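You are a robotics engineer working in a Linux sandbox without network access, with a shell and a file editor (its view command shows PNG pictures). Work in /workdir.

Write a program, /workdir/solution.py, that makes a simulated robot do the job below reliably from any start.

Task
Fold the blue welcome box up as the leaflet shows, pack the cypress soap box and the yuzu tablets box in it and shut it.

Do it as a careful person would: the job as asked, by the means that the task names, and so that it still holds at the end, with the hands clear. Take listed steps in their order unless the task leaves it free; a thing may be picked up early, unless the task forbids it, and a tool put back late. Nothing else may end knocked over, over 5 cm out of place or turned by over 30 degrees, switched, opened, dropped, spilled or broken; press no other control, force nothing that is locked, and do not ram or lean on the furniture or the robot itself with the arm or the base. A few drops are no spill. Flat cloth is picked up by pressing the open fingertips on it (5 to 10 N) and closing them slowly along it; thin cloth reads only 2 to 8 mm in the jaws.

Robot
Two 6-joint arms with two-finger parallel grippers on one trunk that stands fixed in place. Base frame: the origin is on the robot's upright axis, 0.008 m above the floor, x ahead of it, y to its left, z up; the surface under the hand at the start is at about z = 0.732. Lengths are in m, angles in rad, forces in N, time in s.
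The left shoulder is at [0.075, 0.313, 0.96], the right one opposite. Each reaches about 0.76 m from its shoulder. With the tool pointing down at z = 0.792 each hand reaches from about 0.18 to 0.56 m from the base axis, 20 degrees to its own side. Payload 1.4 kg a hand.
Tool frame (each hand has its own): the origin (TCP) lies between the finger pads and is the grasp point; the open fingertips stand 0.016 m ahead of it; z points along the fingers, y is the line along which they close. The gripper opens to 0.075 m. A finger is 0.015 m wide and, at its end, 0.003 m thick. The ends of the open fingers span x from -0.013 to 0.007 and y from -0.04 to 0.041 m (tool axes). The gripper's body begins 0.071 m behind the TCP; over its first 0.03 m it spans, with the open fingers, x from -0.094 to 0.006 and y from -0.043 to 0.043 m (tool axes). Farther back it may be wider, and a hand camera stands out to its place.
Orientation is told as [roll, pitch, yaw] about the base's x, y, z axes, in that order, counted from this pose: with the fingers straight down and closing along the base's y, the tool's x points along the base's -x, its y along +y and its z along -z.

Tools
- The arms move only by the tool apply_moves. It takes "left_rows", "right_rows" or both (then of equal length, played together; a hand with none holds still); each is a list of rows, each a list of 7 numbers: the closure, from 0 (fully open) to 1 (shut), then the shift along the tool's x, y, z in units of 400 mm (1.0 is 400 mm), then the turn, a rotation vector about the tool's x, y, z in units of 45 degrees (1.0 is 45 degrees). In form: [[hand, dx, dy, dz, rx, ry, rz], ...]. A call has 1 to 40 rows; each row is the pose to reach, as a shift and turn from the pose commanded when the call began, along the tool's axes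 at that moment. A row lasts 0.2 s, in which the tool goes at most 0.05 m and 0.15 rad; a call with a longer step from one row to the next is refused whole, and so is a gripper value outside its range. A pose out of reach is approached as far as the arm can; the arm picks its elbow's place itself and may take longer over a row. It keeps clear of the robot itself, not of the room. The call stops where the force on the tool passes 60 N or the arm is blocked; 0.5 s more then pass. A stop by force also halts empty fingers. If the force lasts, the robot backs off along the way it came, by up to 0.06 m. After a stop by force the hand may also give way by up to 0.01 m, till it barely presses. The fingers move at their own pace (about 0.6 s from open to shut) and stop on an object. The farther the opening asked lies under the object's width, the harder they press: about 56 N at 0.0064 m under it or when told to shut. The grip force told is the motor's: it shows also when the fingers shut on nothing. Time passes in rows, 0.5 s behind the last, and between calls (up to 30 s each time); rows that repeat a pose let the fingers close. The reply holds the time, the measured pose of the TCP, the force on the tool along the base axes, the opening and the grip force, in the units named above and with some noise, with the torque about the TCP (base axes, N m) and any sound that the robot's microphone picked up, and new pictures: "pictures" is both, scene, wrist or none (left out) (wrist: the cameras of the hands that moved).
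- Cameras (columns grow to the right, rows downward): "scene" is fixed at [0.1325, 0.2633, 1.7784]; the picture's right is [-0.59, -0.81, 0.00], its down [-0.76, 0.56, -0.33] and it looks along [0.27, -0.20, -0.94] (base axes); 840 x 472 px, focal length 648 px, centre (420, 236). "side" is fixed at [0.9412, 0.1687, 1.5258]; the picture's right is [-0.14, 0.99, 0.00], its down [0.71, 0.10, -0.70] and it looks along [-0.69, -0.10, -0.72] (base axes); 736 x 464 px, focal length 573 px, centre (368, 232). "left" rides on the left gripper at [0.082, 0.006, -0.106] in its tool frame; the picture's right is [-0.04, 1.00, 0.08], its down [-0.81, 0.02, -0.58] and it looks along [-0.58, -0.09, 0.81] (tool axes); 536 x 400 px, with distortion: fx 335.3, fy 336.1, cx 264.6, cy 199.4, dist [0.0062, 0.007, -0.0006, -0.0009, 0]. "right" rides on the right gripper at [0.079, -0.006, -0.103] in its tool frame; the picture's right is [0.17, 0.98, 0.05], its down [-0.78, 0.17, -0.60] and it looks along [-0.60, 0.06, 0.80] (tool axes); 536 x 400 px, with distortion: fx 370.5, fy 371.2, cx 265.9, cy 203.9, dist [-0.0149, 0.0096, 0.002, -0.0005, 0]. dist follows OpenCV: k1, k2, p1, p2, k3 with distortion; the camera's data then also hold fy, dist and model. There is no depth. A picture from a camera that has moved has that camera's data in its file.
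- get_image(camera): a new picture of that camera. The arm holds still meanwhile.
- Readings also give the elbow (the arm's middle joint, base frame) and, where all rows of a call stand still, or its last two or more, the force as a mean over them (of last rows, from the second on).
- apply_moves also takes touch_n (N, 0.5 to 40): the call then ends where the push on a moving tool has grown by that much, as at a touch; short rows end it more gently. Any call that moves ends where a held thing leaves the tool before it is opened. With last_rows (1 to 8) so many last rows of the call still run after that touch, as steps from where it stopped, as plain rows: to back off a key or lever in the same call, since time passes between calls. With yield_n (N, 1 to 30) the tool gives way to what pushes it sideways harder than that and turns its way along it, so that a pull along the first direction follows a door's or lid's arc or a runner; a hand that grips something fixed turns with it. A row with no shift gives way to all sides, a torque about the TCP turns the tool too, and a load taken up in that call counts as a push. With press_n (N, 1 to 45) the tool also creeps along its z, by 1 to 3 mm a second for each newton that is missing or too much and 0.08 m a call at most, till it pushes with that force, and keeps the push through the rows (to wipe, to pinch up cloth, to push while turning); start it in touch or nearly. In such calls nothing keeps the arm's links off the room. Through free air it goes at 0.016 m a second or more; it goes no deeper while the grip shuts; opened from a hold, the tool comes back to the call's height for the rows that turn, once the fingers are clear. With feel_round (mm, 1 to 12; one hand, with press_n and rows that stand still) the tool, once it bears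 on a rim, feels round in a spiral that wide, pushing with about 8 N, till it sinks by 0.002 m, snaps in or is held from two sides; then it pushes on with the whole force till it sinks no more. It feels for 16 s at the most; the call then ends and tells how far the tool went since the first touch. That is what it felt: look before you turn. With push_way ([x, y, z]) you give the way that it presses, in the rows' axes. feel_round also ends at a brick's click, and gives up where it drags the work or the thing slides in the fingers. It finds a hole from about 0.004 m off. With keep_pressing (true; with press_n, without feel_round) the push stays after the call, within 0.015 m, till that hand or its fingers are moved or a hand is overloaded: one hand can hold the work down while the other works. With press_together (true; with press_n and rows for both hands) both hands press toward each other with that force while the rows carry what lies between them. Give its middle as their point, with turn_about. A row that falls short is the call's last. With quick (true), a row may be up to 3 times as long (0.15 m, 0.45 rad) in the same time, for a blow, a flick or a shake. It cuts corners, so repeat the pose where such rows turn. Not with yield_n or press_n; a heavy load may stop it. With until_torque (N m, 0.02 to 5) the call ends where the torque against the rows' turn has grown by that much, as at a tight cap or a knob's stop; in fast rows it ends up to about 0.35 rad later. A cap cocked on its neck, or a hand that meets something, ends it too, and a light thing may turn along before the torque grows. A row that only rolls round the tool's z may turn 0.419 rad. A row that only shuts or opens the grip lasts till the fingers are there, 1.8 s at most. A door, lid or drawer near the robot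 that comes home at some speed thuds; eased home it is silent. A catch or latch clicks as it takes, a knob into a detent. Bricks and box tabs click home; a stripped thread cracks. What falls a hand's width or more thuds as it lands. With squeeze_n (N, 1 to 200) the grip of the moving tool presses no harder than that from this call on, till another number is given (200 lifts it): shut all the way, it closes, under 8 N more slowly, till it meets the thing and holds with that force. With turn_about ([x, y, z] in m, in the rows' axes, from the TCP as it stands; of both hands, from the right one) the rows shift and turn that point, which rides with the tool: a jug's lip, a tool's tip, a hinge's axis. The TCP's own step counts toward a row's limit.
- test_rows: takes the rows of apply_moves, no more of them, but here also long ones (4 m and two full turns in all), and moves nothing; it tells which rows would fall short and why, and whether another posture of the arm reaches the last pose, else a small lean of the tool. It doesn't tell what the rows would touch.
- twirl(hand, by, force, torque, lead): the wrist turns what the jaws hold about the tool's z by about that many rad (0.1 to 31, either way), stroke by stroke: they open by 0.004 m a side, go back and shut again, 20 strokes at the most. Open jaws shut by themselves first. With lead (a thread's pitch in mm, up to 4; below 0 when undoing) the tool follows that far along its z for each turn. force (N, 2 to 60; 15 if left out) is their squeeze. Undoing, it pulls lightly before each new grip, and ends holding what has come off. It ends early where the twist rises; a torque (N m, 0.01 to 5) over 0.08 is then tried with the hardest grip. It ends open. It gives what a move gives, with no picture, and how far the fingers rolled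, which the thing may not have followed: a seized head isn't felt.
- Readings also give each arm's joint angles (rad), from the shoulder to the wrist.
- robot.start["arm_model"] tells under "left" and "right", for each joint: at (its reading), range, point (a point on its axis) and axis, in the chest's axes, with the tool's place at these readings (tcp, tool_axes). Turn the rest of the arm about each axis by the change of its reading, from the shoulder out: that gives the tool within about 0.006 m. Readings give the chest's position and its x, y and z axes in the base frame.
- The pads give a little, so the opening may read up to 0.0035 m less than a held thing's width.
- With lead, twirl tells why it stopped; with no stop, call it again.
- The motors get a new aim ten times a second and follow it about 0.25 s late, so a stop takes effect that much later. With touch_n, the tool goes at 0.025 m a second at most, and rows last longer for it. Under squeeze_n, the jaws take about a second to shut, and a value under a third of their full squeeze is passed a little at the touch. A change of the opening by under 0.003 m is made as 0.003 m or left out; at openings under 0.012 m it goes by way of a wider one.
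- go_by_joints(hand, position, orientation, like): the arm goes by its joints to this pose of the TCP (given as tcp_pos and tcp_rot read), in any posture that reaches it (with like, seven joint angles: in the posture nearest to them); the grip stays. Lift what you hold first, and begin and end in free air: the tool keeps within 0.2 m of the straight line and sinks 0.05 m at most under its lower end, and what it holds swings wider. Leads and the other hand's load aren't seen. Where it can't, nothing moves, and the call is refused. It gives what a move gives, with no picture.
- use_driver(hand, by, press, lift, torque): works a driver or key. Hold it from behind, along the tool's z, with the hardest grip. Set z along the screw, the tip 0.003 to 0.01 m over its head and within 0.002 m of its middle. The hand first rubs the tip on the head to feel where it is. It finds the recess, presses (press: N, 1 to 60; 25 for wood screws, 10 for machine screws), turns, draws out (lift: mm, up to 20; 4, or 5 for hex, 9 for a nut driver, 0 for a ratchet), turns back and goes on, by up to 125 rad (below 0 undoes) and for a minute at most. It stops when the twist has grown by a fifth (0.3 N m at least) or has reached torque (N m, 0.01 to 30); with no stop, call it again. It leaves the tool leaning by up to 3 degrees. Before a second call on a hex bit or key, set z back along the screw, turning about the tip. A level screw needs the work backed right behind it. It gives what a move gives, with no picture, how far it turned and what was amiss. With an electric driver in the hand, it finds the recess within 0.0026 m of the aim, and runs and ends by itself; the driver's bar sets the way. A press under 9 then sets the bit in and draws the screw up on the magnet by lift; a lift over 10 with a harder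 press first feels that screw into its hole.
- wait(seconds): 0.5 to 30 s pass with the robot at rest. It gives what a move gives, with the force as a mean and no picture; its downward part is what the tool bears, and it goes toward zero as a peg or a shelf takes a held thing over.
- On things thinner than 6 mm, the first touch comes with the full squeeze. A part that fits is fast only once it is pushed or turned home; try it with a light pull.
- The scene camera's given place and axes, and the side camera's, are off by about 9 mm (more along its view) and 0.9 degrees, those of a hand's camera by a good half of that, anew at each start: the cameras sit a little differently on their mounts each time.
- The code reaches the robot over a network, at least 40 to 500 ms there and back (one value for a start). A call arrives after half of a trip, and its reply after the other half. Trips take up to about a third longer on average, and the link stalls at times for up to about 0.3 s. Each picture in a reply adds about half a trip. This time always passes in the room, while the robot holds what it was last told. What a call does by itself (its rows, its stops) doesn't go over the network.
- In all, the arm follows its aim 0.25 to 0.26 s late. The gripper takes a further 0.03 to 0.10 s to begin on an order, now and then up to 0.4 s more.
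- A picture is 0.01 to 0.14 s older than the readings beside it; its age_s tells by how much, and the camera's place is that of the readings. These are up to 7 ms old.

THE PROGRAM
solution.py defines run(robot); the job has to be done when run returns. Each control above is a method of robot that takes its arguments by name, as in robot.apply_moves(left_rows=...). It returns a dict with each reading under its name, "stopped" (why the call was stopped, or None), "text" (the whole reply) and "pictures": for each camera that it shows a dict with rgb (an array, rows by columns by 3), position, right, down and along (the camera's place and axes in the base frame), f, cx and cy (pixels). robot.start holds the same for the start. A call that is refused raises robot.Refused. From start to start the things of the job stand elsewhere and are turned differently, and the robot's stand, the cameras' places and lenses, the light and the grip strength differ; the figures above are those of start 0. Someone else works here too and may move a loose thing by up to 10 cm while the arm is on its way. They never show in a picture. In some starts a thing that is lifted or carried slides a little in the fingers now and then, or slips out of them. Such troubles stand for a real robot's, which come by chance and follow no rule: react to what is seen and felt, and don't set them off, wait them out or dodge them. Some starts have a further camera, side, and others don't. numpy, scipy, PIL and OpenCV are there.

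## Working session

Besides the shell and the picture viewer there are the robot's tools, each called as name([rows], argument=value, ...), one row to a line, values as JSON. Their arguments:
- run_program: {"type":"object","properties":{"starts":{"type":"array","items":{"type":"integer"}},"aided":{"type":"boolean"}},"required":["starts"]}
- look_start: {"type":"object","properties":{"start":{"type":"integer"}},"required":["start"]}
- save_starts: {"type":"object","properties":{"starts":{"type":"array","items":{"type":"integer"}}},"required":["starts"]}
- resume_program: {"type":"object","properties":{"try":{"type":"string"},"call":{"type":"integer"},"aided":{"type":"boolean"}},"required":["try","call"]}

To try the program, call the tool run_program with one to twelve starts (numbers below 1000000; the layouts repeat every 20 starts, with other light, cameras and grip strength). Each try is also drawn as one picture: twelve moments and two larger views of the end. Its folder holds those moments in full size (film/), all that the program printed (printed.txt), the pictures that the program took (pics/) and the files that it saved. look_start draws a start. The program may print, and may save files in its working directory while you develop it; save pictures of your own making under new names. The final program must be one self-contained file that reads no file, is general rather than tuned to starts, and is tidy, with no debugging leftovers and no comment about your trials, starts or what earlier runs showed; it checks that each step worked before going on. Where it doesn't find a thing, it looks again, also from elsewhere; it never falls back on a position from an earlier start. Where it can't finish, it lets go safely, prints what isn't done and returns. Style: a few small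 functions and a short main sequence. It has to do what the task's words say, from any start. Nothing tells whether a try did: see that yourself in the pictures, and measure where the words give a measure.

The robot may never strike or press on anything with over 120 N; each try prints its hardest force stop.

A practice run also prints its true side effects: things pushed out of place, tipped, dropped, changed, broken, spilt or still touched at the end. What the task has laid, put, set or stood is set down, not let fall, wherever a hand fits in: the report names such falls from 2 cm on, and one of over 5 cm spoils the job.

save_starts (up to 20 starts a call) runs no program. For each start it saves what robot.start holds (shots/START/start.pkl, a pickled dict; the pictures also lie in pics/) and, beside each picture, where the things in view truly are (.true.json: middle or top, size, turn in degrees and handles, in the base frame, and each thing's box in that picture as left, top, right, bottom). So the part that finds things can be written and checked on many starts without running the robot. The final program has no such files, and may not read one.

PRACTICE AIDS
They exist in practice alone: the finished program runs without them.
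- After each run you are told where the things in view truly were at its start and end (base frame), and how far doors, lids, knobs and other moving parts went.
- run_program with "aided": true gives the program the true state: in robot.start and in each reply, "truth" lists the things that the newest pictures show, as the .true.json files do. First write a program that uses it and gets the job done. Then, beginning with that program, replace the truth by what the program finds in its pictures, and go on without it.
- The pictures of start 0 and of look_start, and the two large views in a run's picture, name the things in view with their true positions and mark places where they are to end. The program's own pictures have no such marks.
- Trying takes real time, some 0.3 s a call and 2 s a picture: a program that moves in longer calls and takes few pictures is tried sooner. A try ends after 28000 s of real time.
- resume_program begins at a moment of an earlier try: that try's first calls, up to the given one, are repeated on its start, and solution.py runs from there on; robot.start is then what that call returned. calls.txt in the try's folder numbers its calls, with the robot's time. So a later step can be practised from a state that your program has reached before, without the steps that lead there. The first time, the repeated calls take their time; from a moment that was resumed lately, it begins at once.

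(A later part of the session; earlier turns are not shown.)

run_program(starts=[310,303,308,302,306,311,312,313,317,318,319,330], aided=true)

```text
start 310: the program ran to its end; ended at 1283 s after 649 calls; force stops 0; side effects: none; picture: runs/118_start310/film.png
truly, at the start (base frame, m): blue welcome box middle [0.394, 0.13, 0.739], turned -95.0 degrees; cypress soap box middle [0.581, -0.092, 0.746], turned 88.0 degrees; blue welcome box inside top [0.398, 0.13, 0.74], turned -95.0 degrees; yuzu tablets box middle [0.56, 0.368, 0.745], turned 99.0 degrees; blue welcome box left inner wall middle [0.411, 0.316, 0.739], turned to -0.0 degrees (shut 90.0, open 0.0); blue welcome box left wall top middle [0.408, 0.284, 0.739], turned to -0.0 degrees (shut 90.0, open 0.0); blue welcome box left front ear middle [0.326, 0.249, 0.739], turned to -0.0 degrees (shut 90.0, open 0.0); blue welcome box left outer wall middle [0.405, 0.252, 0.739], turned to -0.0 degrees (shut 90.0, open 0.0); blue pyjama top middle [0.609, 0.72, 0.771], its own corners (two of the hem, then the upper outer ends) [[0.647, 0.626, 0.741], [0.645, 0.718, 0.739], [0.676, 0.793, 0.741], [0.516, 0.679, 0.738]], the middle of its top edge [0.563, 0.812, 0.748], 23% lying open; blue welcome box right inner wall middle [0.377, -0.055, 0.739], turned to -0.0 degrees (shut 90.0, open 0.0)
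truly, at the end (base frame, m): blue welcome box middle [0.392, 0.02, 0.739], turned -83.0 degrees; cypress soap box middle [0.403, 0.019, 0.749], turned 96.0 degrees; blue welcome box inside top [0.396, 0.02, 0.74], turned -83.0 degrees; yuzu tablets box middle [0.397, 0.021, 0.765], turned 96.0 degrees; blue welcome box left wall top middle [0.382, 0.109, 0.797], turned to 94.2 degrees (shut 90.0, open 0.0); blue welcome box left front ear middle [0.353, 0.106, 0.767], turned to 89.4 degrees (shut 90.0, open 0.0); blue welcome box right wall top middle [0.402, -0.07, 0.797], turned to 93.0 degrees (shut 90.0, open 0.0); blue welcome box right front ear middle [0.373, -0.073, 0.767], turned to 89.4 degrees (shut 90.0, open 0.0); blue welcome box left outer wall middle [0.382, 0.113, 0.768], turned to 89.5 degrees (shut 90.0, open 0.0); blue welcome box left lid wing middle [0.384, 0.101, 0.774], turned to 90.2 degrees (shut 90.0, open 0.0); blue welcome box left inner wall middle [0.382, 0.106, 0.768], turned to 85.1 degrees (shut 90.0, open 0.0); blue welcome box right outer wall middle [0.403, -0.073, 0.768], turned to 89.5 degrees (shut 90.0, open 0.0); blue welcome box right inner wall middle [0.402, -0.066, 0.768], turned to 86.3 degrees (shut 90.0, open 0.0); blue welcome box right lid wing middle [0.403, -0.061, 0.774], turned to 91.5 degrees (shut 90.0, open 0.0); blue welcome box left back ear middle [0.41, 0.113, 0.766], turned to 89.5 degrees (shut 90.0, open 0.0); blue welcome box right back ear middle [0.431, -0.067, 0.766], turned to 89.5 degrees (shut 90.0, open 0.0)
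truly, parts that move: blue welcome box left inner wall turns from 90 (shut) to 0 (open) degrees: -0 at the start, -0 to 108 on the way, 85.1 at the end; blue welcome box left wall top turns from 90 (shut) to 0 (open) degrees: -0 at the start, -0 to 99.6 on the way, 94.2 at the end; blue welcome box left front ear turns from 90 (shut) to 0 (open) degrees: -0 at the start, -10.5 to 150.6 on the way, 89.4 at the end; blue welcome box left outer wall turns from 90 (shut) to 0 (open) degrees: -0 at the start, -0 to 90.4 on the way, 89.5 at the end; blue welcome box right inner wall turns from 90 (shut) to 0 (open) degrees: -0 at the start, -0.1 to 111.9 on the way, 86.3 at the end; blue welcome box front wall turns from 90 (shut) to 0 (open) degrees: 0 at the start, 0 to 143.4 on the way, 89.3 at the end; blue welcome box left back ear turns from 90 (shut) to 0 (open) degrees: 0 at the start, -5.9 to 149.1 on the way, 89.5 at the end; blue welcome box back wall turns from 90 (shut) to 0 (open) degrees: -0 at the start, -0 to 139.8 on the way, 91 at the end
DONE 2155 s

start 303: the program ran to its end; ended at 1187 s after 572 calls; force stops 0; side effects: none; picture: runs/118_start303/film.png
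truly, at the start (base frame, m): blue welcome box middle [0.312, 0.087, 0.739], turned -86.0 degrees; cypress soap box middle [0.396, -0.213, 0.747], turned 151.0 degrees; blue welcome box inside top [0.316, 0.087, 0.74], turned -86.0 degrees; yuzu tablets box middle [0.488, 0.367, 0.745], turned -16.0 degrees; blue welcome box right front ear middle [0.241, -0.031, 0.739], turned to -0.0 degrees (shut 90.0, open 0.0); blue welcome box right outer wall middle [0.32, -0.036, 0.739], turned to -0.0 degrees (shut 90.0, open 0.0); blue welcome box right wall top middle [0.322, -0.068, 0.739], turned to -0.0 degrees (shut 90.0, open 0.0); blue welcome box right inner wall middle [0.324, -0.099, 0.739], turned to -0.0 degrees (shut 90.0, open 0.0); blue welcome box front wall middle [0.232, 0.081, 0.739], turned to 0.0 degrees (shut 90.0, open 0.0); blue welcome box right back ear middle [0.398, -0.021, 0.739], turned to 0.0 degrees (shut 90.0, open 0.0); blue welcome box back wall middle [0.393, 0.092, 0.739], turned to -0.0 degrees (shut 90.0, open 0.0); blue welcome box right lid wing middle [0.478, -0.006, 0.739], turned to 0.0 degrees (shut 90.0, open 0.0); blue welcome box left front ear middle [0.226, 0.194, 0.739], turned to -0.0 degrees (shut 90.0, open 0.0); blue welcome box lid middle [0.471, 0.097, 0.739], turned to -0.0 degrees (shut 90.0, open 0.0); blue welcome box left outer wall middle [0.305, 0.209, 0.739], turned to -0.0 degrees (shut 90.0, open 0.0); blue welcome box left back ear middle [0.384, 0.204, 0.739], turned to 0.0 degrees (shut 90.0, open 0.0)
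truly, at the end (base frame, m): blue welcome box middle [0.375, -0.012, 0.739], turned -88.0 degrees; cypress soap box middle [0.387, -0.015, 0.75], turned -87.0 degrees; blue welcome box inside top [0.379, -0.011, 0.74], turned -88.0 degrees; yuzu tablets box middle [0.388, -0.017, 0.767], turned -88.0 degrees; blue welcome box right wall top middle [0.378, -0.102, 0.796], turned to 92.9 degrees (shut 90.0, open 0.0); blue welcome box right front ear middle [0.348, -0.103, 0.766], turned to 89.4 degrees (shut 90.0, open 0.0); blue welcome box left wall top middle [0.372, 0.079, 0.796], turned to 94.2 degrees (shut 90.0, open 0.0); blue welcome box right outer wall middle [0.378, -0.105, 0.768], turned to 89.5 degrees (shut 90.0, open 0.0); blue welcome box right lid wing middle [0.377, -0.093, 0.777], turned to 90.3 degrees (shut 90.0, open 0.0); blue welcome box left front ear middle [0.342, 0.078, 0.766], turned to 89.4 degrees (shut 90.0, open 0.0); blue welcome box right inner wall middle [0.378, -0.098, 0.768], turned to 86.4 degrees (shut 90.0, open 0.0); blue welcome box left outer wall middle [0.372, 0.082, 0.768], turned to 89.5 degrees (shut 90.0, open 0.0); blue welcome box left lid wing middle [0.372, 0.07, 0.777], turned to 91.8 degrees (shut 90.0, open 0.0); blue welcome box left inner wall middle [0.372, 0.075, 0.768], turned to 85.1 degrees (shut 90.0, open 0.0); blue welcome box right back ear middle [0.406, -0.101, 0.766], turned to 89.5 degrees (shut 90.0, open 0.0); blue welcome box left back ear middle [0.4, 0.079, 0.766], turned to 89.4 degrees (shut 90.0, open 0.0)
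truly, parts that move: blue welcome box right front ear turns from 90 (shut) to 0 (open) degrees: -0 at the start, -6.4 to 151.5 on the way, 89.4 at the end; blue welcome box right outer wall turns from 90 (shut) to 0 (open) degrees: -0 at the start, -0.3 to 90.4 on the way, 89.5 at the end; blue welcome box right wall top turns from 90 (shut) to 0 (open) degrees: -0 at the start, -0.5 to 98.5 on the way, 92.9 at the end; blue welcome box right inner wall turns from 90 (shut) to 0 (open) degrees: -0 at the start, -0.1 to 109.5 on the way, 86.4 at the end; blue welcome box front wall turns from 90 (shut) to 0 (open) degrees: 0 at the start, 0 to 140.6 on the way, 89.3 at the end; blue welcome box right back ear turns from 90 (shut) to 0 (open) degrees: 0 at the start, -6 to 150.5 on the way, 89.5 at the end; blue welcome box back wall turns from 90 (shut) to 0 (open) degrees: -0 at the start, -0 to 139.9 on the way, 90.9 at the end; blue welcome box right lid wing turns from 90 (shut) to 0 (open) degrees: 0 at the start, -0.2 to 159.7 on the way, 90.3 at the end
DONE 2004 s

start 308: the program ran to its end; ended at 1185 s after 567 calls; force stops 0; side effects: none; picture: runs/118_start308/film.png
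truly, at the start (base frame, m): blue welcome box middle [0.337, 0.084, 0.74], turned -122.0 degrees; cypress soap box middle [0.466, -0.296, 0.747], turned -92.0 degrees; blue welcome box inside top [0.34, 0.082, 0.742], turned -122.0 degrees; yuzu tablets box middle [0.549, 0.358, 0.747], turned -83.0 degrees; blue welcome box right back ear middle [0.345, -0.054, 0.74], turned to 0.0 degrees (shut 90.0, open 0.0); blue welcome box right wall top middle [0.255, -0.048, 0.74], turned to -0.0 degrees (shut 90.0, open 0.0); blue welcome box right inner wall middle [0.238, -0.074, 0.74], turned to -0.0 degrees (shut 90.0, open 0.0); blue welcome box right outer wall middle [0.272, -0.02, 0.74], turned to -0.0 degrees (shut 90.0, open 0.0); blue welcome box right lid wing middle [0.418, -0.088, 0.74], turned to 0.0 degrees (shut 90.0, open 0.0); blue welcome box right front ear middle [0.21, 0.03, 0.74], turned to -0.0 degrees (shut 90.0, open 0.0); blue welcome box back wall middle [0.405, 0.041, 0.74], turned to -0.0 degrees (shut 90.0, open 0.0); blue welcome box lid middle [0.472, -0.001, 0.74], turned to -0.0 degrees (shut 90.0, open 0.0); blue welcome box front wall middle [0.269, 0.126, 0.74], turned to 0.0 degrees (shut 90.0, open 0.0); blue welcome box tuck flap middle [0.536, -0.041, 0.74], turned to -0.0 degrees (shut 90.0, open 0.0); blue welcome box left back ear middle [0.464, 0.137, 0.74], turned to 0.0 degrees (shut 90.0, open 0.0); blue welcome box left lid wing middle [0.527, 0.087, 0.74], turned to 0.0 degrees (shut 90.0, open 0.0)
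truly, at the end (base frame, m): blue welcome box middle [0.382, 0.006, 0.74], turned -88.0 degrees; cypress soap box middle [0.393, 0.013, 0.75], turned -88.0 degrees; blue welcome box inside top [0.386, 0.007, 0.742], turned -88.0 degrees; blue welcome box left wall top middle [0.379, 0.097, 0.798], turned to 92.5 degrees (shut 90.0, open 0.0); blue welcome box right wall top middle [0.385, -0.084, 0.798], turned to 93.0 degrees (shut 90.0, open 0.0); blue welcome box left front ear middle [0.349, 0.095, 0.768], turned to 89.4 degrees (shut 90.0, open 0.0); blue welcome box left outer wall middle [0.379, 0.1, 0.769], turned to 89.5 degrees (shut 90.0, open 0.0); blue welcome box left lid wing middle [0.379, 0.088, 0.777], turned to 90.7 degrees (shut 90.0, open 0.0); blue welcome box left inner wall middle [0.379, 0.093, 0.77], turned to 86.8 degrees (shut 90.0, open 0.0); blue welcome box right outer wall middle [0.386, -0.087, 0.769], turned to 89.5 degrees (shut 90.0, open 0.0); blue welcome box right lid wing middle [0.385, -0.075, 0.777], turned to 90.8 degrees (shut 90.0, open 0.0); blue welcome box right inner wall middle [0.385, -0.08, 0.77], turned to 86.3 degrees (shut 90.0, open 0.0); blue welcome box left back ear middle [0.407, 0.097, 0.767], turned to 89.4 degrees (shut 90.0, open 0.0); blue welcome box tuck flap middle [0.333, 0.005, 0.773], turned to 91.1 degrees (shut 90.0, open 0.0); blue welcome box lid middle [0.383, 0.006, 0.798], turned to 88.5 degrees (shut 90.0, open 0.0); blue welcome box front wall middle [0.33, 0.004, 0.769], turned to 89.3 degrees (shut 90.0, open 0.0)
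truly, parts that move: blue welcome box right back ear turns from 90 (shut) to 0 (open) degrees: 0 at the start, -10.3 to 148.3 on the way, 89.4 at the end; blue welcome box right wall top turns from 90 (shut) to 0 (open) degrees: -0 at the start, -0.6 to 98.9 on the way, 93 at the end; blue welcome box right inner wall turns from 90 (shut) to 0 (open) degrees: -0 at the start, -0 to 111.5 on the way, 86.3 at the end; blue welcome box right outer wall turns from 90 (shut) to 0 (open) degrees: -0 at the start, -0.8 to 90.4 on the way, 89.5 at the end; blue welcome box right lid wing turns from 90 (shut) to 0 (open) degrees: 0 at the start, -0.1 to 161.1 on the way, 90.8 at the end; blue welcome box right front ear turns from 90 (shut) to 0 (open) degrees: -0 at the start, -16.8 to 154.6 on the way, 89.4 at the end; blue welcome box back wall turns from 90 (shut) to 0 (open) degrees: -0 at the start, -0 to 142 on the way, 91.1 at the end; blue welcome box lid turns from 90 (shut) to 0 (open) degrees: -0 at the start, -7.8 to 91.4 on the way, 88.5 at the end
DONE 2052 s

start 302: the program ran to its end; ended at 1322 s after 611 calls; force stops 0; side effects: none; picture: runs/118_start302/film.png
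truly, at the start (base frame, m): blue welcome box middle [0.424, -0.014, 0.733], turned -55.0 degrees; cypress soap box middle [0.575, -0.233, 0.741], turned -16.0 degrees; blue welcome box inside top [0.428, -0.012, 0.735], turned -55.0 degrees; yuzu tablets box middle [0.501, 0.308, 0.739], turned 144.0 degrees; blue pyjama top middle [0.63, 0.599, 0.766], its own corners (two of the hem, then the upper outer ends) [[0.666, 0.504, 0.735], [0.665, 0.596, 0.733], [0.699, 0.671, 0.736], [0.536, 0.561, 0.733]], the middle of its top edge [0.585, 0.692, 0.742], 23% lying open; blue welcome box right front ear middle [0.423, -0.151, 0.733], turned to -0.0 degrees (shut 90.0, open 0.0); blue welcome box left inner wall middle [0.318, 0.139, 0.733], turned to -0.0 degrees (shut 90.0, open 0.0)
truly, at the end (base frame, m): blue welcome box middle [0.37, -0.001, 0.733], turned -89.0 degrees; cypress soap box middle [0.382, -0.002, 0.744], turned 91.0 degrees; blue welcome box inside top [0.374, -0.001, 0.735], turned -89.0 degrees; yuzu tablets box middle [0.383, -0.003, 0.761], turned 91.0 degrees; blue welcome box left wall top middle [0.369, 0.09, 0.791], turned to 94.0 degrees (shut 90.0, open 0.0); blue welcome box right wall top middle [0.371, -0.091, 0.791], turned to 94.6 degrees (shut 90.0, open 0.0); blue welcome box right front ear middle [0.341, -0.091, 0.761], turned to 89.4 degrees (shut 90.0, open 0.0); blue welcome box left front ear middle [0.34, 0.089, 0.761], turned to 89.4 degrees (shut 90.0, open 0.0); blue welcome box left outer wall middle [0.369, 0.093, 0.762], turned to 89.5 degrees (shut 90.0, open 0.0); blue welcome box right outer wall middle [0.371, -0.094, 0.762], turned to 89.5 degrees (shut 90.0, open 0.0); blue welcome box left inner wall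 middle [0.369, 0.086, 0.763], turned to 85.3 degrees (shut 90.0, open 0.0); blue welcome box left lid wing middle [0.37, 0.08, 0.768], turned to 92.9 degrees (shut 90.0, open 0.0); blue welcome box right inner wall middle [0.371, -0.087, 0.762], turned to 84.7 degrees (shut 90.0, open 0.0); blue welcome box right lid wing middle [0.372, -0.081, 0.768], turned to 94.3 degrees (shut 90.0, open 0.0); blue welcome box left back ear middle [0.397, 0.09, 0.76], turned to 89.5 degrees (shut 90.0, open 0.0); blue welcome box right back ear middle [0.399, -0.091, 0.76], turned to 89.5 degrees (shut 90.0, open 0.0)
truly, parts that move: blue welcome box right front ear turns from 90 (shut) to 0 (open) degrees: -0 at the start, -23.5 to 149.7 on the way, 89.4 at the end; blue welcome box left inner wall turns from 90 (shut) to 0 (open) degrees: -0 at the start, -0 to 110.6 on the way, 85.3 at the end; blue welcome box left back ear turns from 90 (shut) to 0 (open) degrees: 0 at the start, -15.2 to 145.2 on the way, 89.5 at the end; blue welcome box left lid wing turns from 90 (shut) to 0 (open) degrees: 0 at the start, 0 to 161.5 on the way, 92.9 at the end; blue welcome box left wall top turns from 90 (shut) to 0 (open) degrees: -0 at the start, -0 to 99.6 on the way, 94 at the end; blue welcome box left outer wall turns from 90 (shut) to 0 (open) degrees: -0 at the start, -0 to 90.4 on the way, 89.5 at the end; blue welcome box back wall turns from 90 (shut) to 0 (open) degrees: -0 at the start, -0 to 143.4 on the way, 91.2 at the end; blue welcome box left front ear turns from 90 (shut) to 0 (open) degrees: -0 at the start, -23.5 to 150.3 on the way, 89.4 at the end
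DONE 2112 s

start 306: the program ran to its end; ended at 1286 s after 688 calls; force stops 0; side effects: none; picture: runs/118_start306/film.png
truly, at the start (base frame, m): blue welcome box middle [0.29, 0.174, 0.74], turned -82.0 degrees; cypress soap box middle [0.439, -0.124, 0.747], turned -144.0 degrees; blue welcome box inside top [0.294, 0.175, 0.742], turned -82.0 degrees; yuzu tablets box middle [0.399, 0.504, 0.747], turned 149.0 degrees; blue welcome box right wall top middle [0.311, 0.021, 0.74], turned to -0.0 degrees (shut 90.0, open 0.0); blue welcome box right outer wall middle [0.307, 0.053, 0.74], turned to -0.0 degrees (shut 90.0, open 0.0); blue welcome box right front ear middle [0.227, 0.052, 0.74], turned to -0.0 degrees (shut 90.0, open 0.0); blue welcome box right inner wall middle [0.316, -0.01, 0.74], turned to -0.0 degrees (shut 90.0, open 0.0); blue welcome box right back ear middle [0.384, 0.074, 0.74], turned to 0.0 degrees (shut 90.0, open 0.0); blue welcome box front wall middle [0.211, 0.163, 0.74], turned to 0.0 degrees (shut 90.0, open 0.0); blue welcome box back wall middle [0.37, 0.185, 0.74], turned to -0.0 degrees (shut 90.0, open 0.0); blue welcome box right lid wing middle [0.462, 0.094, 0.74], turned to 0.0 degrees (shut 90.0, open 0.0); blue welcome box left inner wall middle [0.265, 0.359, 0.74], turned to -0.0 degrees (shut 90.0, open 0.0); blue welcome box lid middle [0.448, 0.196, 0.74], turned to -0.0 degrees (shut 90.0, open 0.0); blue welcome box left front ear middle [0.196, 0.275, 0.74], turned to -0.0 degrees (shut 90.0, open 0.0); blue welcome box left wall top middle [0.269, 0.328, 0.74], turned to -0.0 degrees (shut 90.0, open 0.0)
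truly, at the end (base frame, m): blue welcome box middle [0.371, 0.017, 0.74], turned -91.0 degrees; cypress soap box middle [0.382, 0.017, 0.75], turned -91.0 degrees; blue welcome box inside top [0.375, 0.017, 0.742], turned -91.0 degrees; yuzu tablets box middle [0.384, 0.013, 0.768], turned 89.0 degrees; blue welcome box left wall top middle [0.373, 0.107, 0.798], turned to 94.1 degrees (shut 90.0, open 0.0); blue welcome box left front ear middle [0.343, 0.107, 0.768], turned to 89.4 degrees (shut 90.0, open 0.0); blue welcome box right wall top middle [0.37, -0.073, 0.798], turned to 92.2 degrees (shut 90.0, open 0.0); blue welcome box left outer wall middle [0.373, 0.11, 0.769], turned to 89.5 degrees (shut 90.0, open 0.0); blue welcome box left lid wing middle [0.374, 0.098, 0.775], turned to 92.6 degrees (shut 90.0, open 0.0); blue welcome box left inner wall middle [0.373, 0.103, 0.77], turned to 85.2 degrees (shut 90.0, open 0.0); blue welcome box right front ear middle [0.34, -0.073, 0.768], turned to 89.4 degrees (shut 90.0, open 0.0); blue welcome box right outer wall middle [0.369, -0.077, 0.769], turned to 89.5 degrees (shut 90.0, open 0.0); blue welcome box left back ear middle [0.401, 0.106, 0.767], turned to 89.5 degrees (shut 90.0, open 0.0); blue welcome box right inner wall middle [0.37, -0.07, 0.77], turned to 87.1 degrees (shut 90.0, open 0.0); blue welcome box right lid wing middle [0.371, -0.065, 0.775], turned to 92.0 degrees (shut 90.0, open 0.0); blue welcome box right back ear middle [0.398, -0.074, 0.767], turned to 89.5 degrees (shut 90.0, open 0.0)
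truly, parts that move: blue welcome box right wall top turns from 90 (shut) to 0 (open) degrees: -0 at the start, -0.6 to 99.5 on the way, 92.2 at the end; blue welcome box right outer wall turns from 90 (shut) to 0 (open) degrees: -0 at the start, -0.1 to 90.4 on the way, 89.5 at the end; blue welcome box right front ear turns from 90 (shut) to 0 (open) degrees: -0 at the start, -20.1 to 150.8 on the way, 89.4 at the end; blue welcome box right inner wall turns from 90 (shut) to 0 (open) degrees: -0 at the start, -0.4 to 109.5 on the way, 87.1 at the end; blue welcome box right back ear turns from 90 (shut) to 0 (open) degrees: 0 at the start, -29 to 149.1 on the way, 89.5 at the end; blue welcome box front wall turns from 90 (shut) to 0 (open) degrees: 0 at the start, 0 to 145.3 on the way, 89.2 at the end; blue welcome box back wall turns from 90 (shut) to 0 (open) degrees: -0 at the start, -0 to 148.5 on the way, 91.2 at the end; blue welcome box right lid wing turns from 90 (shut) to 0 (open) degrees: 0 at the start, -0.2 to 160.1 on the way, 92 at the end
DONE 2036 s

start 311: the program ran to its end; ended at 1329 s after 654 calls; force stops 0; side effects: none; picture: runs/118_start311/film.png
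truly, at the start (base frame, m): blue welcome box middle [0.294, 0.116, 0.736], turned -85.0 degrees; cypress soap box middle [0.473, -0.088, 0.743], turned 67.0 degrees; blue welcome box inside top [0.298, 0.116, 0.737], turned -85.0 degrees; yuzu tablets box middle [0.372, 0.49, 0.743], turned 26.0 degrees; blue welcome box left inner wall middle [0.279, 0.301, 0.736], turned to -0.0 degrees (shut 90.0, open 0.0); blue welcome box left wall top middle [0.282, 0.27, 0.736], turned to -0.0 degrees (shut 90.0, open 0.0); blue welcome box left back ear middle [0.364, 0.234, 0.736], turned to 0.0 degrees (shut 90.0, open 0.0); blue welcome box left outer wall middle [0.284, 0.238, 0.736], turned to -0.0 degrees (shut 90.0, open 0.0); blue welcome box left lid wing middle [0.445, 0.231, 0.736], turned to 0.0 degrees (shut 90.0, open 0.0); blue welcome box left front ear middle [0.206, 0.221, 0.736], turned to -0.0 degrees (shut 90.0, open 0.0); blue welcome box back wall middle [0.374, 0.122, 0.736], turned to -0.0 degrees (shut 90.0, open 0.0); blue welcome box lid middle [0.453, 0.128, 0.736], turned to -0.0 degrees (shut 90.0, open 0.0); blue welcome box front wall middle [0.214, 0.109, 0.736], turned to 0.0 degrees (shut 90.0, open 0.0); welcome box leaflet middle [0.654, 0.244, 0.867], turned -90.0 degrees; blue welcome box tuck flap middle [0.528, 0.134, 0.736], turned to -0.0 degrees (shut 90.0, open 0.0); blue welcome box right back ear middle [0.382, 0.01, 0.736], turned to 0.0 degrees (shut 90.0, open 0.0)
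truly, at the end (base frame, m): blue welcome box middle [0.383, 0.017, 0.736], turned -91.0 degrees; cypress soap box middle [0.394, 0.018, 0.746], turned 89.0 degrees; blue welcome box inside top [0.387, 0.017, 0.737], turned -91.0 degrees; yuzu tablets box middle [0.394, 0.017, 0.763], turned -91.0 degrees; blue welcome box right wall top middle [0.382, -0.073, 0.793], turned to 93.1 degrees (shut 90.0, open 0.0); blue welcome box left wall top middle [0.384, 0.107, 0.793], turned to 92.7 degrees (shut 90.0, open 0.0); blue welcome box left front ear middle [0.354, 0.107, 0.763], turned to 89.4 degrees (shut 90.0, open 0.0); blue welcome box right front ear middle [0.353, -0.073, 0.763], turned to 89.4 degrees (shut 90.0, open 0.0); blue welcome box right outer wall middle [0.382, -0.077, 0.765], turned to 89.5 degrees (shut 90.0, open 0.0); blue welcome box left outer wall middle [0.384, 0.111, 0.765], turned to 89.5 degrees (shut 90.0, open 0.0); blue welcome box right inner wall middle [0.382, -0.069, 0.765], turned to 86.2 degrees (shut 90.0, open 0.0); blue welcome box left inner wall middle [0.384, 0.103, 0.765], turned to 86.6 degrees (shut 90.0, open 0.0); blue welcome box right lid wing middle [0.383, -0.064, 0.77], turned to 91.4 degrees (shut 90.0, open 0.0); blue welcome box left lid wing middle [0.385, 0.098, 0.77], turned to 92.2 degrees (shut 90.0, open 0.0); blue welcome box right back ear middle [0.41, -0.073, 0.763], turned to 89.5 degrees (shut 90.0, open 0.0); blue welcome box left back ear middle [0.412, 0.107, 0.763], turned to 89.4 degrees (shut 90.0, open 0.0)
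truly, parts that move: blue welcome box left inner wall turns from 90 (shut) to 0 (open) degrees: -0 at the start, -0 to 111 on the way, 86.6 at the end; blue welcome box left wall top turns from 90 (shut) to 0 (open) degrees: -0 at the start, -0 to 99.6 on the way, 92.7 at the end; blue welcome box left back ear turns from 90 (shut) to 0 (open) degrees: 0 at the start, -13.3 to 148.1 on the way, 89.4 at the end; blue welcome box left outer wall turns from 90 (shut) to 0 (open) degrees: -0 at the start, -0 to 90.4 on the way, 89.5 at the end; blue welcome box left lid wing turns from 90 (shut) to 0 (open) degrees: 0 at the start, 0 to 160.3 on the way, 92.2 at the end; blue welcome box left front ear turns from 90 (shut) to 0 (open) degrees: -0 at the start, -15.3 to 146.5 on the way, 89.4 at the end; blue welcome box back wall turns from 90 (shut) to 0 (open) degrees: -0 at the start, -0 to 142.8 on the way, 91.1 at the end; blue welcome box lid turns from 90 (shut) to 0 (open) degrees: -0 at the start, -7.9 to 91.5 on the way, 91.5 at the end
DONE 2117 s

start 312: the program ran to its end; ended at 1054 s after 544 calls; force stops 0; side effects: none; picture: runs/118_start312/film.png
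truly, at the start (base frame, m): blue welcome box middle [0.267, 0.041, 0.732], turned -118.0 degrees; cypress soap box middle [0.454, -0.223, 0.739], turned -158.0 degrees; blue welcome box inside top [0.27, 0.039, 0.733], turned -118.0 degrees; yuzu tablets box middle [0.462, 0.354, 0.738], turned 130.0 degrees; blue welcome box right lid wing middle [0.359, -0.126, 0.732], turned to 0.0 degrees (shut 90.0, open 0.0); blue welcome box left inner wall middle [0.355, 0.205, 0.732], turned to -0.0 degrees (shut 90.0, open 0.0); blue welcome box left front ear middle [0.25, 0.177, 0.732], turned to -0.0 degrees (shut 90.0, open 0.0); blue welcome box left wall top middle [0.34, 0.177, 0.732], turned to -0.0 degrees (shut 90.0, open 0.0); blue welcome box right back ear middle [0.283, -0.096, 0.732], turned to 0.0 degrees (shut 90.0, open 0.0); blue welcome box left outer wall middle [0.325, 0.149, 0.732], turned to -0.0 degrees (shut 90.0, open 0.0)
truly, at the end (base frame, m): blue welcome box middle [0.388, 0.016, 0.732], turned -89.0 degrees; cypress soap box middle [0.4, 0.017, 0.742], turned -87.0 degrees; blue welcome box inside top [0.392, 0.016, 0.733], turned -89.0 degrees; yuzu tablets box middle [0.402, 0.012, 0.759], turned 93.0 degrees; blue welcome box left wall top middle [0.386, 0.106, 0.789], turned to 92.3 degrees (shut 90.0, open 0.0); blue welcome box left front ear middle [0.356, 0.105, 0.759], turned to 89.4 degrees (shut 90.0, open 0.0); blue welcome box right wall top middle [0.39, -0.075, 0.789], turned to 92.4 degrees (shut 90.0, open 0.0); blue welcome box left outer wall middle [0.386, 0.109, 0.761], turned to 89.5 degrees (shut 90.0, open 0.0); blue welcome box left lid wing middle [0.387, 0.097, 0.766], turned to 91.5 degrees (shut 90.0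, open 0.0); blue welcome box left inner wall middle [0.386, 0.102, 0.761], turned to 86.9 degrees (shut 90.0, open 0.0); blue welcome box right front ear middle [0.361, -0.075, 0.759], turned to 89.4 degrees (shut 90.0, open 0.0); blue welcome box right outer wall middle [0.39, -0.078, 0.761], turned to 89.5 degrees (shut 90.0, open 0.0); blue welcome box left back ear middle [0.414, 0.106, 0.759], turned to 89.4 degrees (shut 90.0, open 0.0); blue welcome box right inner wall middle [0.39, -0.071, 0.761], turned to 86.8 degrees (shut 90.0, open 0.0); blue welcome box right lid wing middle [0.391, -0.065, 0.766], turned to 92.4 degrees (shut 90.0, open 0.0); blue welcome box right back ear middle [0.419, -0.074, 0.759], turned to 89.5 degrees (shut 90.0, open 0.0)
truly, parts that move: blue welcome box right lid wing turns from 90 (shut) to 0 (open) degrees: 0 at the start, 0 to 160.8 on the way, 92.4 at the end; blue welcome box left inner wall turns from 90 (shut) to 0 (open) degrees: -0 at the start, -0 to 110.7 on the way, 86.9 at the end; blue welcome box left front ear turns from 90 (shut) to 0 (open) degrees: -0 at the start, -18.2 to 150.8 on the way, 89.4 at the end; blue welcome box left wall top turns from 90 (shut) to 0 (open) degrees: -0 at the start, -0 to 99.7 on the way, 92.3 at the end; blue welcome box right back ear turns from 90 (shut) to 0 (open) degrees: 0 at the start, -19.4 to 150.9 on the way, 89.5 at the end; blue welcome box left outer wall turns from 90 (shut) to 0 (open) degrees: -0 at the start, -0 to 90.5 on the way, 89.5 at the end; blue welcome box front wall turns from 90 (shut) to 0 (open) degrees: 0 at the start, 0 to 144.7 on the way, 89.2 at the end; blue welcome box left back ear turns from 90 (shut) to 0 (open) degrees: 0 at the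 start, -19.4 to 147.9 on the way, 89.4 at the end
DONE 1853 s

start 313: the program ran to its end; ended at 1482 s after 796 calls; force stops 0; side effects: none; picture: runs/118_start313/film.png
truly, at the start (base frame, m): blue welcome box middle [0.252, -0.098, 0.747], turned -104.0 degrees; cypress soap box middle [0.363, -0.357, 0.754], turned 154.0 degrees; blue welcome box inside top [0.256, -0.099, 0.748], turned -104.0 degrees; yuzu tablets box middle [0.539, 0.209, 0.754], turned -139.0 degrees; blue welcome box right back ear middle [0.302, -0.226, 0.747], turned to 0.0 degrees (shut 90.0, open 0.0); blue welcome box right wall top middle [0.215, -0.248, 0.747], turned to -0.0 degrees (shut 90.0, open 0.0); blue welcome box right inner wall middle [0.207, -0.279, 0.747], turned to -0.0 degrees (shut 90.0, open 0.0); blue welcome box right outer wall middle [0.223, -0.217, 0.747], turned to -0.0 degrees (shut 90.0, open 0.0); blue welcome box right lid wing middle [0.382, -0.236, 0.747], turned to 0.0 degrees (shut 90.0, open 0.0); blue welcome box back wall middle [0.33, -0.117, 0.747], turned to -0.0 degrees (shut 90.0, open 0.0); blue welcome box right front ear middle [0.148, -0.188, 0.747], turned to -0.0 degrees (shut 90.0, open 0.0); blue welcome box lid middle [0.407, -0.136, 0.747], turned to -0.0 degrees (shut 90.0, open 0.0); blue welcome box tuck flap middle [0.48, -0.154, 0.747], turned to -0.0 degrees (shut 90.0, open 0.0); blue welcome box front wall middle [0.174, -0.079, 0.747], turned to 0.0 degrees (shut 90.0, open 0.0); blue welcome box left back ear middle [0.356, -0.008, 0.747], turned to 0.0 degrees (shut 90.0, open 0.0); blue welcome box left lid wing middle [0.432, -0.036, 0.747], turned to 0.0 degrees (shut 90.0, open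 0.0)
truly, at the end (base frame, m): blue welcome box middle [0.397, -0.008, 0.747], turned -91.0 degrees; cypress soap box middle [0.407, -0.009, 0.757], turned -90.0 degrees; blue welcome box inside top [0.401, -0.008, 0.748], turned -91.0 degrees; yuzu tablets box middle [0.407, -0.009, 0.774], turned 89.0 degrees; blue welcome box right wall top middle [0.395, -0.098, 0.805], turned to 91.8 degrees (shut 90.0, open 0.0); blue welcome box left wall top middle [0.398, 0.082, 0.804], turned to 94.3 degrees (shut 90.0, open 0.0); blue welcome box right front ear middle [0.365, -0.098, 0.775], turned to 89.4 degrees (shut 90.0, open 0.0); blue welcome box left front ear middle [0.369, 0.083, 0.775], turned to 89.4 degrees (shut 90.0, open 0.0); blue welcome box right outer wall middle [0.395, -0.102, 0.776], turned to 89.5 degrees (shut 90.0, open 0.0); blue welcome box right inner wall middle [0.395, -0.095, 0.776], turned to 87.5 degrees (shut 90.0, open 0.0); blue welcome box right lid wing middle [0.396, -0.089, 0.782], turned to 93.8 degrees (shut 90.0, open 0.0); blue welcome box left outer wall middle [0.398, 0.085, 0.776], turned to 89.5 degrees (shut 90.0, open 0.0); blue welcome box left inner wall middle [0.398, 0.078, 0.776], turned to 85.0 degrees (shut 90.0, open 0.0); blue welcome box left lid wing middle [0.399, 0.073, 0.781], turned to 91.7 degrees (shut 90.0, open 0.0); blue welcome box right back ear middle [0.423, -0.099, 0.774], turned to 89.5 degrees (shut 90.0, open 0.0); blue welcome box left back ear middle [0.427, 0.081, 0.774], turned to 89.5 degrees (shut 90.0, open 0.0)
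truly, parts that move: blue welcome box right back ear turns from 90 (shut) to 0 (open) degrees: 0 at the start, -16.1 to 150.4 on the way, 89.5 at the end; blue welcome box right wall top turns from 90 (shut) to 0 (open) degrees: -0 at the start, -0.5 to 98.6 on the way, 91.8 at the end; blue welcome box right inner wall turns from 90 (shut) to 0 (open) degrees: -0 at the start, -0 to 109.9 on the way, 87.5 at the end; blue welcome box right outer wall turns from 90 (shut) to 0 (open) degrees: -0 at the start, -0 to 90.4 on the way, 89.5 at the end; blue welcome box right lid wing turns from 90 (shut) to 0 (open) degrees: 0 at the start, 0 to 163 on the way, 93.8 at the end; blue welcome box back wall turns from 90 (shut) to 0 (open) degrees: -0 at the start, -0 to 143.9 on the way, 91.2 at the end; blue welcome box right front ear turns from 90 (shut) to 0 (open) degrees: -0 at the start, -15.6 to 147 on the way, 89.4 at the end; blue welcome box lid turns from 90 (shut) to 0 (open) degrees: -0 at the start, -8.4 to 91.4 on the way, 91.3 at the end
DONE 2150 s

start 317: the program ran to its end; ended at 1035 s after 521 calls; force stops 0; side effects: none; picture: runs/118_start317/film.png
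truly, at the start (base frame, m): blue welcome box middle [0.319, -0.067, 0.743], turned -101.0 degrees; cypress soap box middle [0.576, -0.334, 0.75], turned 0.0 degrees; blue welcome box inside top [0.323, -0.068, 0.744], turned -101.0 degrees; yuzu tablets box middle [0.492, 0.277, 0.75], turned 167.0 degrees; blue welcome box right inner wall middle [0.285, -0.25, 0.743], turned to -0.0 degrees (shut 90.0, open 0.0); blue pyjama top middle [0.515, 0.599, 0.775], its own corners (two of the hem, then the upper outer ends) [[0.557, 0.507, 0.744], [0.55, 0.599, 0.742], [0.579, 0.675, 0.745], [0.424, 0.555, 0.742]], the middle of its top edge [0.464, 0.689, 0.752], 23% lying open; blue welcome box right wall top middle [0.291, -0.219, 0.743], turned to -0.0 degrees (shut 90.0, open 0.0); blue welcome box right outer wall middle [0.297, -0.187, 0.743], turned to -0.0 degrees (shut 90.0, open 0.0); blue welcome box left inner wall middle [0.353, 0.116, 0.743], turned to -0.0 degrees (shut 90.0, open 0.0); blue welcome box right front ear middle [0.221, -0.163, 0.743], turned to -0.0 degrees (shut 90.0, open 0.0); blue welcome box right back ear middle [0.376, -0.192, 0.743], turned to 0.0 degrees (shut 90.0, open 0.0); blue welcome box left wall top middle [0.347, 0.085, 0.743], turned to -0.0 degrees (shut 90.0, open 0.0); blue welcome box right lid wing middle [0.457, -0.197, 0.743], turned to 0.0 degrees (shut 90.0, open 0.0); blue welcome box left front ear middle [0.262, 0.058, 0.743], turned to -0.0 degrees (shut 90.0, open 0.0)
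truly, at the end (base frame, m): blue welcome box middle [0.39, 0.0, 0.743], turned -88.0 degrees; cypress soap box middle [0.401, 0.001, 0.753], turned 91.0 degrees; blue welcome box inside top [0.394, 0.0, 0.744], turned -88.0 degrees; yuzu tablets box middle [0.401, -0.001, 0.771], turned 91.0 degrees; blue welcome box right wall top middle [0.393, -0.09, 0.8], turned to 92.6 degrees (shut 90.0, open 0.0); blue welcome box left wall top middle [0.387, 0.09, 0.8], turned to 94.0 degrees (shut 90.0, open 0.0); blue welcome box right front ear middle [0.364, -0.091, 0.77], turned to 89.4 degrees (shut 90.0, open 0.0); blue welcome box left front ear middle [0.358, 0.089, 0.77], turned to 89.4 degrees (shut 90.0, open 0.0); blue welcome box right outer wall middle [0.393, -0.093, 0.772], turned to 89.5 degrees (shut 90.0, open 0.0); blue welcome box right inner wall middle [0.393, -0.086, 0.772], turned to 86.7 degrees (shut 90.0, open 0.0); blue welcome box right lid wing middle [0.394, -0.081, 0.777], turned to 92.1 degrees (shut 90.0, open 0.0); blue welcome box left outer wall middle [0.387, 0.094, 0.772], turned to 89.5 degrees (shut 90.0, open 0.0); blue welcome box left inner wall middle [0.387, 0.087, 0.772], turned to 85.3 degrees (shut 90.0, open 0.0); blue welcome box left lid wing middle [0.389, 0.081, 0.777], turned to 94.0 degrees (shut 90.0, open 0.0); blue welcome box right back ear middle [0.421, -0.089, 0.77], turned to 89.5 degrees (shut 90.0, open 0.0); blue welcome box left back ear middle [0.416, 0.091, 0.77], turned to 89.5 degrees (shut 90.0, open 0.0)
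truly, parts that move: blue welcome box right inner wall turns from 90 (shut) to 0 (open) degrees: -0 at the start, -0 to 111.2 on the way, 86.7 at the end; blue welcome box right wall top turns from 90 (shut) to 0 (open) degrees: -0 at the start, -0.5 to 98.7 on the way, 92.6 at the end; blue welcome box right outer wall turns from 90 (shut) to 0 (open) degrees: -0 at the start, -0.1 to 90.4 on the way, 89.5 at the end; blue welcome box left inner wall turns from 90 (shut) to 0 (open) degrees: -0 at the start, -0 to 111.5 on the way, 85.3 at the end; blue welcome box right front ear turns from 90 (shut) to 0 (open) degrees: -0 at the start, -12.5 to 150.5 on the way, 89.4 at the end; blue welcome box right back ear turns from 90 (shut) to 0 (open) degrees: 0 at the start, -13.8 to 149.8 on the way, 89.5 at the end; blue welcome box left wall top turns from 90 (shut) to 0 (open) degrees: -0 at the start, -0 to 99.3 on the way, 94 at the end; blue welcome box right lid wing turns from 90 (shut) to 0 (open) degrees: 0 at the start, 0 to 160.3 on the way, 92.1 at the end
DONE 1792 s

start 318: the program ran to its end; ended at 1226 s after 526 calls; force stops 0; side effects: none; picture: runs/118_start318/film.png
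truly, at the start (base frame, m): blue welcome box middle [0.359, -0.02, 0.742], turned -105.0 degrees; cypress soap box middle [0.588, -0.226, 0.75], turned 120.0 degrees; blue welcome box inside top [0.363, -0.021, 0.744], turned -105.0 degrees; yuzu tablets box middle [0.354, 0.377, 0.749], turned 50.0 degrees; blue welcome box left front ear middle [0.312, 0.109, 0.742], turned to -0.0 degrees (shut 90.0, open 0.0); blue welcome box left outer wall middle [0.391, 0.099, 0.742], turned to -0.0 degrees (shut 90.0, open 0.0); blue welcome box left wall top middle [0.4, 0.13, 0.742], turned to -0.0 degrees (shut 90.0, open 0.0); blue welcome box left inner wall middle [0.408, 0.16, 0.742], turned to -0.0 degrees (shut 90.0, open 0.0); blue welcome box front wall middle [0.282, 0.001, 0.742], turned to 0.0 degrees (shut 90.0, open 0.0); blue welcome box left back ear middle [0.465, 0.068, 0.742], turned to 0.0 degrees (shut 90.0, open 0.0); blue welcome box back wall middle [0.437, -0.04, 0.742], turned to -0.0 degrees (shut 90.0, open 0.0); blue welcome box right front ear middle [0.254, -0.108, 0.742], turned to -0.0 degrees (shut 90.0, open 0.0); blue welcome box left lid wing middle [0.54, 0.039, 0.742], turned to 0.0 degrees (shut 90.0, open 0.0); blue welcome box right outer wall middle [0.328, -0.138, 0.742], turned to -0.0 degrees (shut 90.0, open 0.0); blue welcome box lid middle [0.513, -0.061, 0.742], turned to -0.0 degrees (shut 90.0, open 0.0); blue welcome box right back ear middle [0.407, -0.149, 0.742], turned to 0.0 degrees (shut 90.0, open 0.0)
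truly, at the end (base frame, m): blue welcome box middle [0.386, 0.011, 0.742], turned -90.0 degrees; blue welcome box inside top [0.39, 0.011, 0.744], turned -90.0 degrees; yuzu tablets box middle [0.399, 0.011, 0.77], turned -90.0 degrees; blue welcome box left wall top middle [0.386, 0.101, 0.8], turned to 92.7 degrees (shut 90.0, open 0.0); blue welcome box right wall top middle [0.385, -0.079, 0.8], turned to 92.6 degrees (shut 90.0, open 0.0); blue welcome box left front ear middle [0.357, 0.101, 0.77], turned to 89.4 degrees (shut 90.0, open 0.0); blue welcome box right outer wall middle [0.385, -0.082, 0.772], turned to 89.5 degrees (shut 90.0, open 0.0); blue welcome box left outer wall middle [0.386, 0.105, 0.772], turned to 89.5 degrees (shut 90.0, open 0.0); blue welcome box right inner wall middle [0.385, -0.075, 0.772], turned to 86.7 degrees (shut 90.0, open 0.0); blue welcome box left inner wall middle [0.386, 0.098, 0.772], turned to 86.6 degrees (shut 90.0, open 0.0); blue welcome box right lid wing middle [0.386, -0.07, 0.777], turned to 92.6 degrees (shut 90.0, open 0.0); blue welcome box left lid wing middle [0.387, 0.093, 0.777], turned to 91.8 degrees (shut 90.0, open 0.0); blue welcome box left back ear middle [0.414, 0.101, 0.769], turned to 89.4 degrees (shut 90.0, open 0.0); blue welcome box right back ear middle [0.414, -0.079, 0.769], turned to 89.5 degrees (shut 90.0, open 0.0); blue welcome box front wall middle [0.334, 0.011, 0.771], turned to 89.3 degrees (shut 90.0, open 0.0); blue welcome box tuck flap middle [0.337, 0.011, 0.77], turned to 88.1 degrees (shut 90.0, open 0.0)
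truly, parts that move: blue welcome box left front ear turns from 90 (shut) to 0 (open) degrees: -0 at the start, -25.4 to 149.9 on the way, 89.4 at the end; blue welcome box left outer wall turns from 90 (shut) to 0 (open) degrees: -0 at the start, -0 to 90.4 on the way, 89.5 at the end; blue welcome box left wall top turns from 90 (shut) to 0 (open) degrees: -0 at the start, -0.1 to 99.7 on the way, 92.7 at the end; blue welcome box left inner wall turns from 90 (shut) to 0 (open) degrees: -0 at the start, -0.1 to 111 on the way, 86.6 at the end; blue welcome box front wall turns from 90 (shut) to 0 (open) degrees: 0 at the start, 0 to 147.3 on the way, 89.3 at the end; blue welcome box left back ear turns from 90 (shut) to 0 (open) degrees: 0 at the start, -21.6 to 147 on the way, 89.4 at the end; blue welcome box back wall turns from 90 (shut) to 0 (open) degrees: -0 at the start, -0 to 145.7 on the way, 91.1 at the end; blue welcome box right front ear turns from 90 (shut) to 0 (open) degrees: -0 at the start, -25.4 to 153 on the way, 89.4 at the end
DONE 1993 s

start 319: the program ran to its end; ended at 1234 s after 621 calls; force stops 0; side effects: none; picture: runs/118_start319/film.png
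truly, at the start (base frame, m): blue welcome box middle [0.393, -0.129, 0.746], turned -89.0 degrees; cypress soap box middle [0.512, -0.379, 0.754], turned 177.0 degrees; blue welcome box inside top [0.397, -0.129, 0.747], turned -89.0 degrees; yuzu tablets box middle [0.454, 0.212, 0.752], turned 118.0 degrees; blue welcome box left front ear middle [0.312, -0.018, 0.746], turned to -0.0 degrees (shut 90.0, open 0.0); blue welcome box left wall top middle [0.39, 0.026, 0.746], turned to -0.0 degrees (shut 90.0, open 0.0); blue welcome box left inner wall middle [0.39, 0.057, 0.746], turned to -0.0 degrees (shut 90.0, open 0.0); blue welcome box left outer wall middle [0.391, -0.007, 0.746], turned to -0.0 degrees (shut 90.0, open 0.0); blue welcome box front wall middle [0.313, -0.131, 0.746], turned to 0.0 degrees (shut 90.0, open 0.0); blue welcome box left back ear middle [0.47, -0.015, 0.746], turned to 0.0 degrees (shut 90.0, open 0.0); blue welcome box back wall middle [0.474, -0.128, 0.746], turned to -0.0 degrees (shut 90.0, open 0.0); blue welcome box right front ear middle [0.316, -0.243, 0.746], turned to -0.0 degrees (shut 90.0, open 0.0); blue welcome box right inner wall middle [0.397, -0.315, 0.746], turned to -0.0 degrees (shut 90.0, open 0.0); blue welcome box left lid wing middle [0.551, -0.023, 0.746], turned to 0.0 degrees (shut 90.0, open 0.0); blue welcome box right wall top middle [0.396, -0.284, 0.746], turned to -0.0 degrees (shut 90.0, open 0.0); blue welcome box right outer wall middle [0.396, -0.252, 0.746], turned to -0.0 degrees (shut 90.0, open 0.0)
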